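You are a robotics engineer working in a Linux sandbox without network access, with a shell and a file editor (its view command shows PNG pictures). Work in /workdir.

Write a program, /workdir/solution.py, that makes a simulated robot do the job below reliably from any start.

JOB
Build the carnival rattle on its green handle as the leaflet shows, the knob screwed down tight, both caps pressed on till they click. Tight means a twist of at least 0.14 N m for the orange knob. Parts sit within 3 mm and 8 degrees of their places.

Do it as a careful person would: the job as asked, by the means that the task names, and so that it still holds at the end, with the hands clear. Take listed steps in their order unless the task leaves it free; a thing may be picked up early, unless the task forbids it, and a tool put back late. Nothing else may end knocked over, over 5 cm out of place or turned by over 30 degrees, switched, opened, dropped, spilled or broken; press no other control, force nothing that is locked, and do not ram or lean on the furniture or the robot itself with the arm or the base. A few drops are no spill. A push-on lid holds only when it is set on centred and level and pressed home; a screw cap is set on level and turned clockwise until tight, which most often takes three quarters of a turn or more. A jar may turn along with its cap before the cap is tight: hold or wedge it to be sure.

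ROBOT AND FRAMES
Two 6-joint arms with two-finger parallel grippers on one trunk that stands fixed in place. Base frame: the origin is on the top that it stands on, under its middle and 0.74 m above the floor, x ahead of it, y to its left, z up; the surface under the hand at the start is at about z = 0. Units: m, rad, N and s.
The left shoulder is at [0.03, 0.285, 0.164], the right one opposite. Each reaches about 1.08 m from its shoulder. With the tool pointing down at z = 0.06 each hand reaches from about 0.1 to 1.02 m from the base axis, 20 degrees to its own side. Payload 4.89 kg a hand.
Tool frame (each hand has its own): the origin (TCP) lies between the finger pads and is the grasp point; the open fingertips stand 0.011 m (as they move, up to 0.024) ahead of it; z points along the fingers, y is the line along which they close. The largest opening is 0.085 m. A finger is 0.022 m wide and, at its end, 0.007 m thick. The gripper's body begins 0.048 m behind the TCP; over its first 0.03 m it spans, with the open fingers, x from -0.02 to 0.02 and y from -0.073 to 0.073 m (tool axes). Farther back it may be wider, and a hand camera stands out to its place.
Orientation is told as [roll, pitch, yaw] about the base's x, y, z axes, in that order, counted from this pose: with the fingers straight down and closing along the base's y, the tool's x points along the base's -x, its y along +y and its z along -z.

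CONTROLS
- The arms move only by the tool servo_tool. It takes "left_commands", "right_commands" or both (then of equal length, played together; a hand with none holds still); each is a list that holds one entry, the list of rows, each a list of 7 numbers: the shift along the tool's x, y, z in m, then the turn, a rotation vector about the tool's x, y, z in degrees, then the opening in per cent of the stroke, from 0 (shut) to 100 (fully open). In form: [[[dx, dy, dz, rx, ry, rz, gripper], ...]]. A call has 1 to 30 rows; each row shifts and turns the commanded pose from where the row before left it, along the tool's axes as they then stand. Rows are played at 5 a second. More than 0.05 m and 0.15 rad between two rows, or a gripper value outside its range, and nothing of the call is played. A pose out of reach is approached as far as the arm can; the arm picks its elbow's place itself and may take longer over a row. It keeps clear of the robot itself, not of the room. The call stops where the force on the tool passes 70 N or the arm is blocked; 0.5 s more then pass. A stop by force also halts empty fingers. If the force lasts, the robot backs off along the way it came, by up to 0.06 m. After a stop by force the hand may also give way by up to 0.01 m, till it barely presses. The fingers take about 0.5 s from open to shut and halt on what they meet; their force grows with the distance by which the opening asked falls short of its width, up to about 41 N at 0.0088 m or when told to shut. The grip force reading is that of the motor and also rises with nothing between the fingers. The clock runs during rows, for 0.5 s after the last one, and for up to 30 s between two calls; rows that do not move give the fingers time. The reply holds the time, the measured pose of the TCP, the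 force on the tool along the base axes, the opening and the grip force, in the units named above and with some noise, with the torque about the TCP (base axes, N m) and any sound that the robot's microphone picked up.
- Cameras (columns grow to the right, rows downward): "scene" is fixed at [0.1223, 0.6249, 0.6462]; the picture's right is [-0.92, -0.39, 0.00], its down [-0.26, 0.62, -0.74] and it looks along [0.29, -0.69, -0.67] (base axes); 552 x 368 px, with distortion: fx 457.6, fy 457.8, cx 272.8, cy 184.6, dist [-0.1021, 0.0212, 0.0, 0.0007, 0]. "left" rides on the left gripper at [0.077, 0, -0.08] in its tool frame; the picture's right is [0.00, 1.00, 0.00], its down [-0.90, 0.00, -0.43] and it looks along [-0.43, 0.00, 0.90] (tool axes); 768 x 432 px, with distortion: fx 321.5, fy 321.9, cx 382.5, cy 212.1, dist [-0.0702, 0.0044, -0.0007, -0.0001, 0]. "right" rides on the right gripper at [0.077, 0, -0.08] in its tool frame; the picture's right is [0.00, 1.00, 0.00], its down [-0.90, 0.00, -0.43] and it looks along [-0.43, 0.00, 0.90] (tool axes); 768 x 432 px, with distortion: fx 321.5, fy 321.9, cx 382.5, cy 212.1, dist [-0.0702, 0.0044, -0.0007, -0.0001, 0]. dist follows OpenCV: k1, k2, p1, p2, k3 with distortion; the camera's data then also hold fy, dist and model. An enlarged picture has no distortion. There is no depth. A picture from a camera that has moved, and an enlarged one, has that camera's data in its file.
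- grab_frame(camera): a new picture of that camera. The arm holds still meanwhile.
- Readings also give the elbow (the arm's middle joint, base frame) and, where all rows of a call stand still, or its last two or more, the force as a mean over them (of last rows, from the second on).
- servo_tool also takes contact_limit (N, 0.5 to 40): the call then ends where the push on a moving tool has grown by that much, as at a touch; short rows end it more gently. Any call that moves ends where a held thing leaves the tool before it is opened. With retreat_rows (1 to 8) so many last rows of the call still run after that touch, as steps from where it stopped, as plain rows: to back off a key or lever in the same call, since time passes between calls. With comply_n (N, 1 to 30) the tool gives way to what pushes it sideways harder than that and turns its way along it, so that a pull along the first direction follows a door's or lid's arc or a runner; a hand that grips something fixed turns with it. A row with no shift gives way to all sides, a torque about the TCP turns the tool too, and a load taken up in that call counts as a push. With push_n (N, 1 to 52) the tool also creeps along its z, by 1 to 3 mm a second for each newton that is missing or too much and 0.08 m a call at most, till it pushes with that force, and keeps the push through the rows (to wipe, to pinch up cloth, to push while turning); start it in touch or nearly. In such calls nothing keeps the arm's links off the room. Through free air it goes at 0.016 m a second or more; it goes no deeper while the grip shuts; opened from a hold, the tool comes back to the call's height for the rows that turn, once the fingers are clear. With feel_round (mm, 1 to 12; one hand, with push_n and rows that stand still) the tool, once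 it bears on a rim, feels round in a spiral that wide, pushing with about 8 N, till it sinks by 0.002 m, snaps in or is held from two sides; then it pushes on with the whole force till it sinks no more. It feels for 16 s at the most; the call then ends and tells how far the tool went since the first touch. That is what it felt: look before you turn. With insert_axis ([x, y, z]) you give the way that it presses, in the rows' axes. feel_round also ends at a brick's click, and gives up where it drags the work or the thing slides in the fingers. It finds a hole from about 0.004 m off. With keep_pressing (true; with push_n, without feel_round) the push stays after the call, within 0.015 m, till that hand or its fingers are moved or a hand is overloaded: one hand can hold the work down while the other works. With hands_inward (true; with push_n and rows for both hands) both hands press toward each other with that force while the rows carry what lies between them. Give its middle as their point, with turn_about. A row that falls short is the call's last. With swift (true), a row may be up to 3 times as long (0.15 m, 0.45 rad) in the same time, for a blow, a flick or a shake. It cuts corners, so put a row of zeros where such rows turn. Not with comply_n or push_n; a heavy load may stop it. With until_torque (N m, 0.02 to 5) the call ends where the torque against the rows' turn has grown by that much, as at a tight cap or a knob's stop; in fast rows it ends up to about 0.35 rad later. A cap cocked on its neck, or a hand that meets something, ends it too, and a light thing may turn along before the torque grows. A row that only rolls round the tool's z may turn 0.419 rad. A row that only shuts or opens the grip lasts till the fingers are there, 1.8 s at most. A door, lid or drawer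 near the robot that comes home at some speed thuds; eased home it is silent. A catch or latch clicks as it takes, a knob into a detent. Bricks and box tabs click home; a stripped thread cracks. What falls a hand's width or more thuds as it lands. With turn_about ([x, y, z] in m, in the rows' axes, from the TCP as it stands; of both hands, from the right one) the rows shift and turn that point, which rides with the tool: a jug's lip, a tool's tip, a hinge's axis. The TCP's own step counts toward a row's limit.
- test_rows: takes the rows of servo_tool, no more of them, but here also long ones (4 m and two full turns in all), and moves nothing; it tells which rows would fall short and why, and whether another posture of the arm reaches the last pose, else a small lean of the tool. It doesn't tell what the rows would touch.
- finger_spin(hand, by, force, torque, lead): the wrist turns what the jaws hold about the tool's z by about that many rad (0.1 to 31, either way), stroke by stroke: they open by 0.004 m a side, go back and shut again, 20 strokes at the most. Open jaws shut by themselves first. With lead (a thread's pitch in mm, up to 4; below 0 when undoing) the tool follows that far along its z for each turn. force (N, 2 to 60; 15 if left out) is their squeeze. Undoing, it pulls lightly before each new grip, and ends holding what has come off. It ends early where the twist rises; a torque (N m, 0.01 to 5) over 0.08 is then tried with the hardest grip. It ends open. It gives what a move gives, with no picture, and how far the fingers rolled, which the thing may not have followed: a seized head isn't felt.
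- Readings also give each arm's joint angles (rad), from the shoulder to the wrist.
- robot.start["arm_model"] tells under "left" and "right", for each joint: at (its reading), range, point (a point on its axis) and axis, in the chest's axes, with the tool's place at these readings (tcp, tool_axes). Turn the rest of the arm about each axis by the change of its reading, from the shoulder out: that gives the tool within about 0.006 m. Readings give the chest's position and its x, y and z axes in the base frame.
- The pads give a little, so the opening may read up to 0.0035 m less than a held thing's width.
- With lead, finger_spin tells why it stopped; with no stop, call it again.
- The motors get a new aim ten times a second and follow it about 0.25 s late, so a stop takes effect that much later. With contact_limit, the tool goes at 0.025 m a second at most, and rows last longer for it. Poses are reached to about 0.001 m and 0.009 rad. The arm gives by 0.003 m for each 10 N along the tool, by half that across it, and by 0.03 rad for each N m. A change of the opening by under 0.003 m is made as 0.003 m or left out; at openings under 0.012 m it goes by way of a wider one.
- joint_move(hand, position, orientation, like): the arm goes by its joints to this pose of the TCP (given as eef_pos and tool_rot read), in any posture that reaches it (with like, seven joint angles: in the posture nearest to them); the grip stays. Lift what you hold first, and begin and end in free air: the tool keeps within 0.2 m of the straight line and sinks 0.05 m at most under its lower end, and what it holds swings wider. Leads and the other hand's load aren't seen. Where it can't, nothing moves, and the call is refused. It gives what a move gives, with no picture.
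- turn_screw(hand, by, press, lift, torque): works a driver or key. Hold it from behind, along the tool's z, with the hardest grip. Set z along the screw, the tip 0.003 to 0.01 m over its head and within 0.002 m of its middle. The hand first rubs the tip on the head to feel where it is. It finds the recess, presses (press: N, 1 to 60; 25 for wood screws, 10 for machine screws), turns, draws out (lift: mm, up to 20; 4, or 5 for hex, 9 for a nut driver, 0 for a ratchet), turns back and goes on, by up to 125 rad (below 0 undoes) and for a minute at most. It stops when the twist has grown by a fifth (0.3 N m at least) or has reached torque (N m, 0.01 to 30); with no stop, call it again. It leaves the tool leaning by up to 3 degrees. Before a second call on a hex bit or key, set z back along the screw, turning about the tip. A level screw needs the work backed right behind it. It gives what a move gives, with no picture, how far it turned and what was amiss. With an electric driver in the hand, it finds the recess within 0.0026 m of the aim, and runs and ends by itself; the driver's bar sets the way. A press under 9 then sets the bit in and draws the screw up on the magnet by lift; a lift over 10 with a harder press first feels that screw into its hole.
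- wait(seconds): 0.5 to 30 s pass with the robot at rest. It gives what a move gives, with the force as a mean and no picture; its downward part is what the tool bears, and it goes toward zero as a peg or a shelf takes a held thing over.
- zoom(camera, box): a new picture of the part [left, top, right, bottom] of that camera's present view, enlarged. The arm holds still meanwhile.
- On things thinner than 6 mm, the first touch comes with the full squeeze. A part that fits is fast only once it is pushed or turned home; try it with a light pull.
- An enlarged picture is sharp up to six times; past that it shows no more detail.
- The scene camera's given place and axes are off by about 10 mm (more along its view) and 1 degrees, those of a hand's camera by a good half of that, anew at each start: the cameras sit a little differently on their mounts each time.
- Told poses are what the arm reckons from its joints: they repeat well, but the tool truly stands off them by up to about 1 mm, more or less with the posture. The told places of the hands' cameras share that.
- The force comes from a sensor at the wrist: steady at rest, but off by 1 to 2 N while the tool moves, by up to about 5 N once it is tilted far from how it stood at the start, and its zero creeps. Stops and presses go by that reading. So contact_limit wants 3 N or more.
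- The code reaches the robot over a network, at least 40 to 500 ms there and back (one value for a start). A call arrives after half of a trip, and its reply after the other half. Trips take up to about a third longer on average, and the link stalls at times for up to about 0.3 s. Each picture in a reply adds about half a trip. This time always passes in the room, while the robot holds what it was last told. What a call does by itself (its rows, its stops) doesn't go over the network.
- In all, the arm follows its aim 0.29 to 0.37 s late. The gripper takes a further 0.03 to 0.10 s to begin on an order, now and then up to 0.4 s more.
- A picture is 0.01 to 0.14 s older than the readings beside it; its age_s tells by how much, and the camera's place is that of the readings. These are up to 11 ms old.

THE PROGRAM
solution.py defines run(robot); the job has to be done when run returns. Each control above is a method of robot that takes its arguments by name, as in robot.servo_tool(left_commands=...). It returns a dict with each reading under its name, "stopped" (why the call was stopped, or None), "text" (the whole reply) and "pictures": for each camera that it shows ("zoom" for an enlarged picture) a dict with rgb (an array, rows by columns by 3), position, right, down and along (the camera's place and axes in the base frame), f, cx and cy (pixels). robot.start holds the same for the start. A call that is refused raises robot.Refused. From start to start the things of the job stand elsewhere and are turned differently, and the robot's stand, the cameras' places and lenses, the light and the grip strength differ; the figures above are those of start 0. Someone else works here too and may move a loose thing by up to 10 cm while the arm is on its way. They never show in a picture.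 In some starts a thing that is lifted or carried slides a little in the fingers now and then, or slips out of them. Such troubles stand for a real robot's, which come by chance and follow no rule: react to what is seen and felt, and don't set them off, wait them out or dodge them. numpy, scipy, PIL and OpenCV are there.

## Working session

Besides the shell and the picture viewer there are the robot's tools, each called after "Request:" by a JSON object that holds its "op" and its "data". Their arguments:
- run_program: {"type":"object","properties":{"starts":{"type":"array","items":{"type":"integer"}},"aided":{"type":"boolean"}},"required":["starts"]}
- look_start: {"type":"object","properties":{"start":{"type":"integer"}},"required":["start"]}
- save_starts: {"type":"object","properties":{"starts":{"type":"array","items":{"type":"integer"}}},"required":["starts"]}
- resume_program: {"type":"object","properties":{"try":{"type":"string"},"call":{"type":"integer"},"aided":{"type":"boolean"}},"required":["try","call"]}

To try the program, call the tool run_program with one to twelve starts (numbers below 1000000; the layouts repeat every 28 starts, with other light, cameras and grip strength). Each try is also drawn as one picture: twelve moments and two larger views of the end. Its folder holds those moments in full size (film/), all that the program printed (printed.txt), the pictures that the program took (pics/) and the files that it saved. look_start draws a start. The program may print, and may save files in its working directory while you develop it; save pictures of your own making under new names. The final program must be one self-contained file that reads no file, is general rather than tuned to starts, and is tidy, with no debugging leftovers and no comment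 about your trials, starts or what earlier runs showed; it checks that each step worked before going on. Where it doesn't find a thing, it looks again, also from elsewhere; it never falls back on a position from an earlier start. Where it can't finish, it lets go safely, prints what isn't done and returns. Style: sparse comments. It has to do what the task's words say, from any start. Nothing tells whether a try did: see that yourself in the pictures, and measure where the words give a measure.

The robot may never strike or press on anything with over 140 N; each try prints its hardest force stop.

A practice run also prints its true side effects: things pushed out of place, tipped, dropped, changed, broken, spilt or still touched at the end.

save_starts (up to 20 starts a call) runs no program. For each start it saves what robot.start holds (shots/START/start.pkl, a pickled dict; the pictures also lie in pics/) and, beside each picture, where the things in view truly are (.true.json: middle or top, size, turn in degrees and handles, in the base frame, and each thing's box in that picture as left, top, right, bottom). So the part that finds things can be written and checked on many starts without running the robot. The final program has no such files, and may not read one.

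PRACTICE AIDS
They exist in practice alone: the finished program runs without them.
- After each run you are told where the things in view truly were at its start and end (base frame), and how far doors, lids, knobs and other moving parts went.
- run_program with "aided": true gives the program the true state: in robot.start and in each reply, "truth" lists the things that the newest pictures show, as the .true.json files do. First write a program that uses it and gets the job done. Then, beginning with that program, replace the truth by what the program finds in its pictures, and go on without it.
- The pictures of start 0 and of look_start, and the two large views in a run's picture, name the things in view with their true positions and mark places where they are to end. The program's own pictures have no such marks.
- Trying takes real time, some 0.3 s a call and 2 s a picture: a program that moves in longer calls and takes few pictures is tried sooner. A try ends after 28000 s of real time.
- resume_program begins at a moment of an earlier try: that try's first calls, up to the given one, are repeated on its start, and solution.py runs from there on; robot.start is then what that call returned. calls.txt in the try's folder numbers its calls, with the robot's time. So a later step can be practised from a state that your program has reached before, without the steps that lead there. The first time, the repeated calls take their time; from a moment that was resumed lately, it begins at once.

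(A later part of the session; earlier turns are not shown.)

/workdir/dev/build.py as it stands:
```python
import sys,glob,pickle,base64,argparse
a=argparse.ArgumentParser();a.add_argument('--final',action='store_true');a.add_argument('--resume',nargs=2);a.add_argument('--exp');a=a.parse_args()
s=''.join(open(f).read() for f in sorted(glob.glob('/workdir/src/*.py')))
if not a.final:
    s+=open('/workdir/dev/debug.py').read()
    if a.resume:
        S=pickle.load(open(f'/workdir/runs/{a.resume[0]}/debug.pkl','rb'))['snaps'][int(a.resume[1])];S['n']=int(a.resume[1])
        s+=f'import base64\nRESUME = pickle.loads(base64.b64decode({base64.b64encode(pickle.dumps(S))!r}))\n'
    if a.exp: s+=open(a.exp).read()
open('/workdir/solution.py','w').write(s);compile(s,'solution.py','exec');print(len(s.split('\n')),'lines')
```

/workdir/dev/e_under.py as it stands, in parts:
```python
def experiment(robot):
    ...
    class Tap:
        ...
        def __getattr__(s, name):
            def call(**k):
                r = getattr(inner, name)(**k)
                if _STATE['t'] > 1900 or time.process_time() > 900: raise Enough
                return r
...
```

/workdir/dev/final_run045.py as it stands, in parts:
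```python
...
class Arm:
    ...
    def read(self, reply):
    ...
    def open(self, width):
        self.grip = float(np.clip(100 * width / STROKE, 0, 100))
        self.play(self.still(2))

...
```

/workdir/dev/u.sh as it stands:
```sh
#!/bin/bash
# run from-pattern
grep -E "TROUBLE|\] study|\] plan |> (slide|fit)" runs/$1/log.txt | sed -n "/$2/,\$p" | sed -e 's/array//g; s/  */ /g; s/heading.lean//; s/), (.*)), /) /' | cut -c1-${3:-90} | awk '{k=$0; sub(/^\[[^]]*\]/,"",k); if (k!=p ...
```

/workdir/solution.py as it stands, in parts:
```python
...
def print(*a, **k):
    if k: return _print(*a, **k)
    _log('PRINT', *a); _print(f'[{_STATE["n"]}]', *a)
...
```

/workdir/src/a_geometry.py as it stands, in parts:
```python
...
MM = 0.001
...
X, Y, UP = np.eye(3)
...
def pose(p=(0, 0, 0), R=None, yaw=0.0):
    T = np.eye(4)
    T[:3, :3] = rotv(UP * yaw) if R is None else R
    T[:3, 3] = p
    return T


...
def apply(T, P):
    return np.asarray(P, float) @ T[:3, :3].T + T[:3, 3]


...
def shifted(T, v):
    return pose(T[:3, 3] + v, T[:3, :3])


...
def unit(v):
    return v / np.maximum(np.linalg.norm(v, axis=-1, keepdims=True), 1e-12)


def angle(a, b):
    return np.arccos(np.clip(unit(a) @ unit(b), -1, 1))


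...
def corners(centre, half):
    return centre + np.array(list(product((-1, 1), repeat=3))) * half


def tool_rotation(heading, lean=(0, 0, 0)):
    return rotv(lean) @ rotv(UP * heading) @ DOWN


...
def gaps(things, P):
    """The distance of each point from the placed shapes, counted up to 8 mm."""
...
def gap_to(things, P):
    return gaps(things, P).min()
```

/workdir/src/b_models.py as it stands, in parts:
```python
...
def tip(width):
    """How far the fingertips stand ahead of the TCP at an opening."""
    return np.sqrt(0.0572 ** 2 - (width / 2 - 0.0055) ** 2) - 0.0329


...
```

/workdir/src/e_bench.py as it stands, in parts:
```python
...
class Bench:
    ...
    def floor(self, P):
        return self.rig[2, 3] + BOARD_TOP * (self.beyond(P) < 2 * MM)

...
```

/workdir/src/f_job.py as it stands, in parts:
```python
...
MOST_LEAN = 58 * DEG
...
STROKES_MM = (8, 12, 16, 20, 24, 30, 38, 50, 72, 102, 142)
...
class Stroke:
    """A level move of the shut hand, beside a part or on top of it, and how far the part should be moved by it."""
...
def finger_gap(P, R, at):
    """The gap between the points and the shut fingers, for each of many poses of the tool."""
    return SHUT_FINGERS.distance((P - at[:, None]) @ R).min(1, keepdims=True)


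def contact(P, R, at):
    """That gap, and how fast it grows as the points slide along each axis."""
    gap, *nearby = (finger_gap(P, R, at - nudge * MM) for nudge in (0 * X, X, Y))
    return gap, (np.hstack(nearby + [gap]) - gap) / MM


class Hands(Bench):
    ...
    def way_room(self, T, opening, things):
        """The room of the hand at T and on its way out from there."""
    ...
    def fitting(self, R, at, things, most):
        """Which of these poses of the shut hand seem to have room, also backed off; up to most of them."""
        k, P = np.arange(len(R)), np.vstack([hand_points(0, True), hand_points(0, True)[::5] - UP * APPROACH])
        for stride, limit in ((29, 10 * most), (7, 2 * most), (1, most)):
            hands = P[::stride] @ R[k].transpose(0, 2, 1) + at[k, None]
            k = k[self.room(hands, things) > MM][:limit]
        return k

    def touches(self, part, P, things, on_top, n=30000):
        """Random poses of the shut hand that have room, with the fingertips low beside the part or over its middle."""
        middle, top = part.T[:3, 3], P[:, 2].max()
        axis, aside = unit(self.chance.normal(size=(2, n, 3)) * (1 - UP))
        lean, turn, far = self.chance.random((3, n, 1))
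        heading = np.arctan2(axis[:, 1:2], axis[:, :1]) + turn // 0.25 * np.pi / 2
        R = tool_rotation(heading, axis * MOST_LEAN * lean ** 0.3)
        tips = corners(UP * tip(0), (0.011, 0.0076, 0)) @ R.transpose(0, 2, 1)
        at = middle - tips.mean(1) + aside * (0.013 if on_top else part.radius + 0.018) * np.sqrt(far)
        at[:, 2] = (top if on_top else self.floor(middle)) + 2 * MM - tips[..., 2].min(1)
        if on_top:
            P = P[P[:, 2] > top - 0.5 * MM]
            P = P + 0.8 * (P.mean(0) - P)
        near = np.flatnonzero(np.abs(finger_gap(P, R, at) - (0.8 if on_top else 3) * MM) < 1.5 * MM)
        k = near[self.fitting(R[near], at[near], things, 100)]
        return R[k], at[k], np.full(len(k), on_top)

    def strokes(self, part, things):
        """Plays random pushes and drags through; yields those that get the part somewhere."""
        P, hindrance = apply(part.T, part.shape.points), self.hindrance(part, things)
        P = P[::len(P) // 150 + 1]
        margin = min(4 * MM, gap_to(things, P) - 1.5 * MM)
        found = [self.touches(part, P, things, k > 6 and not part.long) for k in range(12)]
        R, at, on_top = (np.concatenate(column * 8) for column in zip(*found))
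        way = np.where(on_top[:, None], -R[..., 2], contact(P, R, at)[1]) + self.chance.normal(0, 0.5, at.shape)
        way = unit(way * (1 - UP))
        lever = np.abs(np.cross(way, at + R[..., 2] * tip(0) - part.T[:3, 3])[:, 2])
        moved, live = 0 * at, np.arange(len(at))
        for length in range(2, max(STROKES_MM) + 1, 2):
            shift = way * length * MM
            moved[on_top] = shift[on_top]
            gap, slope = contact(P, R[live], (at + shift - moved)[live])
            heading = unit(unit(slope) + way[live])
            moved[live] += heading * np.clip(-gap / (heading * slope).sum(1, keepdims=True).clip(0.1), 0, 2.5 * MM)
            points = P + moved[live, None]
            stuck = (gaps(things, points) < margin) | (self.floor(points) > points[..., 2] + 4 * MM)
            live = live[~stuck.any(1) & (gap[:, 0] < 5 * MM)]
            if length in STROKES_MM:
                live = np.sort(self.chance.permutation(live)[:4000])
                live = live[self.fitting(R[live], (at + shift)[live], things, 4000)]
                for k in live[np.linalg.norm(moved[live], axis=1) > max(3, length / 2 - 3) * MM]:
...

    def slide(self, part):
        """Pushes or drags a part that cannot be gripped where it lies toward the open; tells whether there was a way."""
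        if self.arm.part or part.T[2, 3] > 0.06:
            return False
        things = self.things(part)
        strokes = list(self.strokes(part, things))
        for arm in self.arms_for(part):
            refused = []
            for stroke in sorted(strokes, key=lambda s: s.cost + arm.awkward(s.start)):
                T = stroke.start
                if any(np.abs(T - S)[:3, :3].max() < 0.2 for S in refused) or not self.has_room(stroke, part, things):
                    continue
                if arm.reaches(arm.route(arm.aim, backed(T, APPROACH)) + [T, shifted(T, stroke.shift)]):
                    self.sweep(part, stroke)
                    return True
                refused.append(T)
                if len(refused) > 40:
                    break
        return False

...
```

```bash
cd /workdir; python3 - <<'E'
p='src/f_job.py'; s=open(p).read()
old=s[s.index("    def touches(self"):s.index("    def slide(self")]
new='''    def touches(self, part, P, things, on_top, n=30000):
        """Random poses of the shut hand that have room: its tips low beside the part, or on its top past the middle."""
        middle = part.T[:3, 3]
        axis, aside = unit(self.chance.normal(size=(2, n, 3)) * (1 - UP))
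        lean, turn, far = self.chance.random((3, n, 1))
        heading = np.arctan2(axis[:, 1:2], axis[:, :1]) + turn // 0.25 * np.pi / 2
        R = tool_rotation(heading, axis * MOST_LEAN * lean ** 0.3)
        tips = corners(UP * tip(0), (0.011, 0.0076, 0)) @ R.transpose(0, 2, 1)
        lowest = tips[..., 2:].min(1)
        if on_top:
            edge = np.average(tips, 1, np.broadcast_to(tips[..., 2:] < lowest[:, None] + 1e-6, tips.shape))
            at = middle - edge - np.cross(axis, UP) * part.radius * (0.3 + 0.2 * far) + axis * aside[:, :1] * 5 * MM
            at[:, 2:] = P[:, 2].max() + 2 * MM - lowest
            near = np.flatnonzero(finger_gap(P, R, at) > 0)
        else:
            at = middle - tips.mean(1) + aside * (part.radius + 0.018) * np.sqrt(far)
            at[:, 2:] = self.floor(middle) + 2 * MM - lowest
            near = np.flatnonzero(np.abs(finger_gap(P, R, at) - 3 * MM) < 1.5 * MM)
        k = near[self.fitting(R[near], at[near], things, 100)]
        return R[k], at[k], np.full(len(k), on_top)

    def strokes(self, part, things):
        """Plays random pushes and drags through; yields those that get the part somewhere."""
        P, hindrance = apply(part.T, part.shape.points), self.hindrance(part, things)
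        P = P[::len(P) // 150 + 1]
        margin = min(4 * MM, gap_to(things, P) - 1.5 * MM)
        found = [self.touches(part, P, things, k > 8 and not part.long) for k in range(12)]
        R, at, on_top = (np.concatenate(column * 8) for column in zip(*found))
        pulled = unit(-R[..., 2] * (1 - UP)) + self.chance.normal(0, 0.25, at.shape)
        pushed = contact(P, R, at)[1] + self.chance.normal(0, 0.5, at.shape)
        way = unit(np.where(on_top[:, None], pulled, pushed) * (1 - UP))
        lever = np.abs(np.cross(way, at + R[..., 2] * tip(0) - part.T[:3, 3])[:, 2])
        moved, live = 0 * at, np.arange(len(at))
        for length in range(2, max(STROKES_MM) + 1, 2):
            shift = way * length * MM
            moved[on_top] = shift[on_top]
            gap, slope = contact(P, R[live], (at + shift - moved)[live])
            heading = unit(unit(slope) + way[live])
            moved[live] += heading * np.clip(-gap / (heading * slope).sum(1, keepdims=True).clip(0.1), 0, 2.5 * MM)
            points = P + moved[live, None]
            stuck = (gaps(things, points) < margin) | (self.floor(points) > points[..., 2] + 4 * MM)
            live = live[~stuck.any(1) & (gap[:, 0] < 5 * MM)]
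            if length in STROKES_MM:
                live = np.sort(self.chance.permutation(live)[:4000])
                live = live[self.fitting(R[live], (at + shift)[live], things, 4000)]
                for k in live[np.linalg.norm(moved[live], axis=1) > max(3, length / 2 - 3) * MM]:
                    cost = (hindrance(*3 * np.round(moved[k] / (3 * MM))) + 3 * angle(moved[k], way[k])
                            + 100 * max(0, lever[k] - 0.012) + on_top[k] * (4 + 0.045 * length))
                    yield Stroke(cost, pose(at[k], R[k]), shift[k], moved[k].copy(), on_top[k])

    def has_room(self, stroke, part, things):
        way = [shifted(stroke.start, stroke.shift * k - UP * 2 * MM * stroke.on_top) for k in (1, 0, 0.5, 0.25, 0.75)]
        way += [shifted(stroke.start, stroke.shift * k + UP * MM) for k in (0, 1)]
        return (all(self.way_room(T, 0, things) > 0.8 * MM for T in way)
                and self.way_room(stroke.start, 0, [(part.shape, part.T)]) > 0.8 * MM)

'''
s=s.replace(old,new); open(p,'w').write(s)
E
grep -n islice src/*.py; grep -n "def unit" -A4 src/a_geometry.py; grep -n "def tool_rotation" -A8 src/a_geometry.py
OMP_NUM_THREADS=1 OPENBLAS_NUM_THREADS=1 timeout 550 python3 dev/t12.py "[('cap',64,0),('knob',80,5),('cap',84,15),('cap',46,-14),('cap',141,3),('knob',118,40),('cap',10,-33),('knob',-40,0),('cap',83,10),('washer',64,0)]" "NEAR=46"
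```

```text
src/a_geometry.py:5:from itertools import combinations, islice, product
72:def unit(v):
73-    return v / np.maximum(np.linalg.norm(v, axis=-1, keepdims=True), 1e-12)
74-
75-
76-def angle(a, b):
99:def tool_rotation(heading, lean=(0, 0, 0)):
100-    return rotv(lean) @ rotv(UP * heading) @ DOWN
101-
102-
103-# ---------------------------------------------------------------- shapes (sizes in mm)
104-
105-def circle(d, at=(0, 0), n=32, turn=0.0):
106-    a = turn + np.arange(n) * 2 * np.pi / n
107-    return np.c_[np.cos(a), np.sin(a)] * d / 2 + at
('cap', 64, 0) D(64,-50)>(64,-50)l46#29 GRASP 50s max 40s
('knob', 80, 5) P(74,22)>(76,23)l51#7 GRASP 30s max 20s
('cap', 84, 15) P(81,0)>(81,-1)l41#495 P(79,3)>(79,5)l49#3433 P(77,-5)>(76,-6)l41#2174 P(77,-13)>(77,-14)l43#4944 178s max 47s
('cap', 46, -14) D(47,-52)>(47,-52)l35#0 GRASP 54s max 43s
('cap', 141, 3) P(140,11)>(140,11)l48#3 P(139,8)>(140,8)l45#2 P(132,-45)>(141,-61)l45#0 GRASP 84s max 21s
('knob', 118, 40) GRASP 2s max 0s
('cap', 10, -33) P(-20,-32)>(-21,-35)l22#3 GRASP 32s max 21s
('knob', -40, 0) GRASP 2s max 0s
('cap', 83, 10) P(81,0)>(81,-1)l43#876 P(82,8)>(83,9)l51#3448 P(84,-3)>(84,-4)l43#1051 P(85,5)>(85,6)l46#3967 161s max 42s
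('washer', 64, 0) P(64,14)>(64,15)l44#74 D(63,65)>(63,65)l37#22 GRASP 49s max 24s
```

```bash
cd /workdir; sed -i 's/from itertools import combinations, islice, product/from itertools import combinations, product/' src/a_geometry.py; sed -i "s/_STATE\['t'\] > 1900 or time.process_time() > 900/_STATE['t'] > 2200 or time.process_time() > 1200/" dev/e_under.py; python3 dev/build.py --exp dev/e_under.py; awk 'length>124{print FILENAME": "FNR": "length}' src/*.py; python3 -m pyflakes --version 2>/dev/null
```

```text
2020 lines
```

Request:
{"op": "run_program", "data": {"starts": [1,5,3]}}

```text
start 1: the program ran to its end; ended at 1273 s after 476 calls; force stops 0; side effects: none; picture: runs/054_start1/film.png
truly, at the start (base frame, m): blue side plate middle [0.418, 0.272, 0.04], turned -90.0 degrees; yellow cog middle [0.352, 0.177, 0.023], turned -134.0 degrees; purple slotted block middle [0.306, 0.312, 0.023], turned 103.0 degrees; thin wooden tongue middle [0.418, 0.08, 0.026], turned -90.0 degrees; red checked side plate middle [0.418, -0.108, 0.022], turned -90.0 degrees; white washer middle [0.348, -0.055, 0.021], turned -90.0 degrees; orange knob middle [0.35, 0.097, 0.02], turned -142.0 degrees; pink cap middle [0.312, -0.014, 0.017], turned 174.0 degrees; pink cap middle [0.344, -0.017, 0.017], turned -61.0 degrees; rattle leaflet middle [0.604, 0.121, 0.133], turned -93.0 degrees; rattle handle middle [0.288, 0.135, 0.082], turned -90.0 degrees; rattle work board middle [0.343, 0.08, 0.05], turned -90.0 degrees
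truly, at the end (base frame, m): blue side plate middle [0.289, 0.076, 0.117], turned -90.0 degrees; yellow cog middle [0.288, 0.134, 0.114], turned 179.0 degrees; purple slotted block middle [0.289, 0.016, 0.114], turned -89.0 degrees; red checked side plate middle [0.289, 0.076, 0.129], turned -89.0 degrees; orange knob middle [0.288, 0.134, 0.147], turned -34.0 degrees; pink cap middle [0.278, 0.014, 0.139], turned 124.0 degrees; pink cap middle [0.299, 0.014, 0.139], turned -112.0 degrees; red tape gun middle [0.187, -0.686, 0.029], turned 10.0 degrees; carton leaflet middle [0.527, -0.97, 0.133], turned -90.0 degrees; folded teal t-shirt middle [0.313, -0.455, 0.031], turned -89.0 degrees; brown carton left top flap middle [0.278, -0.86, 0.008], turned to 0.0 degrees (shut 90.0, open 0.0); folded teal t-shirt middle [0.323, -0.451, 0.01], turned -91.0 degrees
truly, parts that move: brown carton left top flap turns from 90 (shut) to 0 (open) degrees: 0 at the start, 0 to 0 on the way, 0 at the end
setup {'knob': (78, 3), 'c1': (141, 3)} [0.29 0.13]
c1 True
knob True
[372] Trying again: the knob is not seen in the fingers
[476] end 1273 s, cpu 396

start 5: the program ran to its end; ended at 1220 s after 469 calls; force stops 0; side effects: none; picture: runs/054_start5/film.png
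truly, at the start (base frame, m): blue side plate middle [0.368, 0.122, 0.04], turned -90.0 degrees; yellow cog middle [0.299, -0.005, 0.023], turned 30.0 degrees; purple slotted block middle [0.329, 0.244, 0.019], turned 49.0 degrees; thin wooden tongue middle [0.368, -0.07, 0.026], turned -90.0 degrees; red checked side plate middle [0.368, -0.258, 0.022], turned -90.0 degrees; white washer middle [0.298, -0.205, 0.021], turned -90.0 degrees; orange knob middle [0.317, -0.063, 0.02], turned -154.0 degrees; pink cap middle [0.212, -0.194, 0.017], turned -179.0 degrees; rattle leaflet middle [0.566, 0.012, 0.133], turned -85.0 degrees
truly, at the end (base frame, m): blue side plate middle [0.239, -0.072, 0.117], turned -90.0 degrees; purple slotted block middle [0.239, -0.132, 0.114], turned -90.0 degrees; red checked side plate middle [0.238, -0.073, 0.129], turned -89.0 degrees; orange knob middle [0.238, -0.015, 0.147], turned 89.0 degrees; pink cap middle [0.249, -0.134, 0.139], turned -147.0 degrees; pink cap middle [0.228, -0.134, 0.139], turned -10.0 degrees; teal painting t-shirt middle [0.52, -0.564, 0.036], its own corners (two of the hem, then the upper outer ends) [[0.599, -0.56, 0.005], [0.527, -0.568, 0.005], [0.471, -0.466, 0.005], [0.575, -0.641, 0.005]], the middle of its top edge [0.436, -0.541, 0.009], 20% lying open; shirt basket middle [0.523, -0.555, 0.045], turned 90.0 degrees; folded teal t-shirt middle [0.263, -0.605, 0.031], turned -89.0 degrees; folded teal t-shirt middle [0.273, -0.601, 0.01], turned -91.0 degrees
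setup {'c0': (64, -2), 'c1': (10, -33)} [ 0.24 -0.01]
c0 True
c1 False
[469] end 1220 s, cpu 440

start 3: the program ran to its end; ended at 900 s after 378 calls; force stops 0; side effects: none; picture: runs/054_start3/film.png
truly, at the start (base frame, m): blue side plate middle [0.418, 0.122, 0.04], turned -90.0 degrees; yellow cog middle [0.29, 0.094, 0.023], turned -89.0 degrees; purple slotted block middle [0.348, 0.183, 0.023], turned 108.0 degrees; thin wooden tongue middle [0.418, -0.07, 0.026], turned -90.0 degrees; red checked side plate middle [0.418, -0.258, 0.022], turned -90.0 degrees; white washer middle [0.348, -0.205, 0.021], turned -90.0 degrees; orange knob middle [0.279, -0.104, 0.02], turned -10.0 degrees; pink cap middle [0.259, 0.045, 0.017], turned -109.0 degrees; pink cap middle [0.379, -0.027, 0.017], turned -173.0 degrees; teal painting t-shirt middle [0.57, -0.564, 0.036], its own corners (two of the hem, then the upper outer ends) [[0.649, -0.56, 0.005], [0.577, -0.568, 0.005], [0.521, -0.466, 0.005], [0.625, -0.641, 0.005]], the middle of its top edge [0.486, -0.541, 0.009], 20% lying open; shirt basket middle [0.573, -0.555, 0.045], turned 90.0 degrees; rattle leaflet middle [0.603, -0.056, 0.133], turned -86.0 degrees; rattle handle middle [0.288, -0.015, 0.082], turned -90.0 degrees
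truly, at the end (base frame, m): blue side plate middle [0.289, -0.074, 0.117], turned -90.0 degrees; purple slotted block middle [0.289, -0.133, 0.114], turned -90.0 degrees; red checked side plate middle [0.289, -0.074, 0.129], turned -90.0 degrees; orange knob middle [0.288, -0.015, 0.147], turned 150.0 degrees; pink cap middle [0.299, -0.135, 0.139], turned -79.0 degrees; pink cap middle [0.278, -0.136, 0.139], turned -17.0 degrees; folded teal t-shirt middle [0.313, -0.605, 0.031], turned -89.0 degrees; folded teal t-shirt middle [0.323, -0.601, 0.01], turned -91.0 degrees; teal painting t-shirt middle [0.57, -0.564, 0.036], its own corners (two of the hem, then the upper outer ends) [[0.649, -0.56, 0.005], [0.577, -0.568, 0.005], [0.521, -0.466, 0.005], [0.625, -0.641, 0.005]], the middle of its top edge [0.486, -0.541, 0.009], 20% lying open; shirt basket middle [0.573, -0.555, 0.045], turned 90.0 degrees; red tape gun middle [0.187, -0.836, 0.029], turned 10.0 degrees
setup {'c1': (46, -14), 'knob': (118, 40)} [ 0.29 -0.01]
c1 True
knob True
[378] end 900 s, cpu 130
```

```bash
cd /workdir; for s in 1 5 3; do echo == $s; cat dev/u.sh >/dev/null; grep -h "stroke" runs/054_start$s/log.txt | cut -c1-200; done; ls runs | tail -5
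```

```text
== 1
[257 499s] stroke knob [79.14  2.11] tip [74.31 25.65 20.39] z [ 0.07 -0.67 -0.74] shift [-10.02 -36.66] False
[291 607s] stroke knob [79.18 -6.2 ] tip [ 88.88 -31.11  18.92] z [-0.02  0.54 -0.84] shift [-7.18  9.61] False
[314 774s] stroke knob [77.01  1.24] tip [88.64 26.22 20.56] z [ 0.2  -0.66 -0.73] shift [-12.39 -20.56] False
[339 872s] stroke knob [ 70.83 -11.52] tip [70.9  14.34 19.62] z [ 0.07 -0.6  -0.8 ] shift [ -7.29 -14.24] False
[394 1042s]   finge l 0 {'hand': 'left', 'by': 31, 'force': 15, 'torque': 0.25, 'lead': 1.0} p [288.3 134.8 165.6] r [  -0.5   -0.7 -179.2] F [-1.1 -0.3  0.7] M [ 0.06 -0.19  0.02] w 0.0415  fingers r
[395 1065s]   finge l 0 {'hand': 'left', 'by': 31, 'force': 15, 'torque': 0.25, 'lead': 1.0} p [289.1 134.4 165.8] r [ 0.2  0.8 -3.8] F [-1.1 -0.1  0.4] M [ 0.   -0.17  0.01] w 0.0415 the twist at the
[430 1150s] stroke second cap [140.     3.37] tip [138.88  22.48  18.69] z [-0.75 -0.   -0.66] shift [  1.48 -71.98] False
== 5
[263 568s]   finge r 0 {'hand': 'right', 'by': 31, 'force': 15, 'torque': 0.25, 'lead': 1.0} p [238.4 -14.5 164.4] r [   0.    -0.8 -105. ] F [-0.7 -1.1  0.6] M [ 0.18 -0.09  0.  ] w 0.0419  fingers r
[264 591s]   finge r 0 {'hand': 'right', 'by': 31, 'force': 15, 'torque': 0.25, 'lead': 1.0} p [238.3 -14.2 164.3] r [ 0.   0.5 89. ] F [-0.4 -0.5  0.1] M [ 0.09 -0.05 -0.01] w 0.0419 the twist at the
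[283 679s] stroke first cap [64.04 -2.6 ] tip [53.02  8.33 20.26] z [-0.07 -0.66 -0.75] shift [ 9.32 -7.57] False
[306 806s] stroke first cap [68.41 -6.1 ] tip [63.24  5.29 19.86] z [ 0.04 -0.62 -0.78] shift [  0.37 -11.99] False
[364 942s] stroke first cap [ 68.93 -14.58] tip [68.06 -2.94 31.53] z [ 0.09  0.59 -0.8 ] shift [ -0.43 -30.  ] True
[419 1111s] stroke second cap [80.44 26.79] tip [83.3  15.08 31.31] z [ 0.15 -0.55 -0.82] shift [-15.08  70.4 ] True
== 3
[285 634s]   finge r 0 {'hand': 'right', 'by': 31, 'force': 15, 'torque': 0.25, 'lead': 1.0} p [288.9 -14.7 162.2] r [   0.1   -0.2 -104.5] F [0.2 0.3 0.3] M [-0.05  0.05 -0.01] w 0.0416  fingers roll
[286 656s]   finge r 0 {'hand': 'right', 'by': 31, 'force': 15, 'torque': 0.25, 'lead': 1.0} p [288.4 -14.5 162.1] r [-0.4  0.2 41. ] F [-0.1 -0.2  0.3] M [ 0.03 -0.01 -0.01] w 0.0416 the twist at the
[330 796s] stroke second cap [ 43.41 -14.88] tip [41.63 -3.54 31.86] z [-0.06  0.62 -0.78] shift [ 12.92 -27.08] True
053_start3
053_start5
054_start1
054_start3
054_start5
```

```bash
cd /workdir; python3 dev/build.py --final; cp solution.py dev/final_v9.py; rm -rf src_v9; cp -r src src_v9; python3 - <<'E'
import ast,re,collections
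s=open('/workdir/solution.py').read()
t=ast.parse(s)
names=collections.Counter(re.findall(r'[A-Za-z_]\w*',s))
for n in ast.walk(t):
    if isinstance(n,(ast.FunctionDef,ast.ClassDef)) and names[n.name]<2: print('unused def',n.name)
    if isinstance(n,ast.alias) and names[n.asname or n.name.split('.')[0]]<2: print('unused import',n.name)
    if isinstance(n,ast.Name) and isinstance(n.ctx,ast.Store) and names[n.id]<2: print('unused name',n.id,n.lineno)
    if isinstance(n,ast.Attribute) and isinstance(n.ctx,ast.Store) and names[n.attr]<2: print('unused attr',n.attr,n.lineno)
print([l for l in s.split('\n') if 'open(' in l and 'arm.open' not in l and 'self.open' not in l and 'def open' not in l])
print([l.strip() for l in s.split('\n') if 'print(' in l])
print([l.strip() for l in s.split('\n') if '#' in l])
print(max(map(len,s.split('\n'))))
E
```

```text
1866 lines
unused def run
[]
["print('Trying again:', why)", "print(f'Giving up ({why}). Not fitted:', ', '.join(p.name for p in job.parts if not p.done))"]
['# ---------------------------------------------------------------- poses', '# ---------------------------------------------------------------- shapes (sizes in mm)', '# ---------------------------------------------------------------- the kit', '# Rig frame: the origin lies on the table under the handle, x runs to the post, y to the leaflet.', '# ---------------------------------------------------------------- the hand', '# ---------------------------------------------------------------- pictures', '# Hue, its spread and the least saturation.', '# ---------------------------------------------------------------- an arm', '# ---------------------------------------------------------------- what stands where', '# Where the camera goes to look for parts, and the corners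 of the area that is searched, in the rig frame.', '# ---------------------------------------------------------------- handling', '# ---------------------------------------------------------------- building']
122
```

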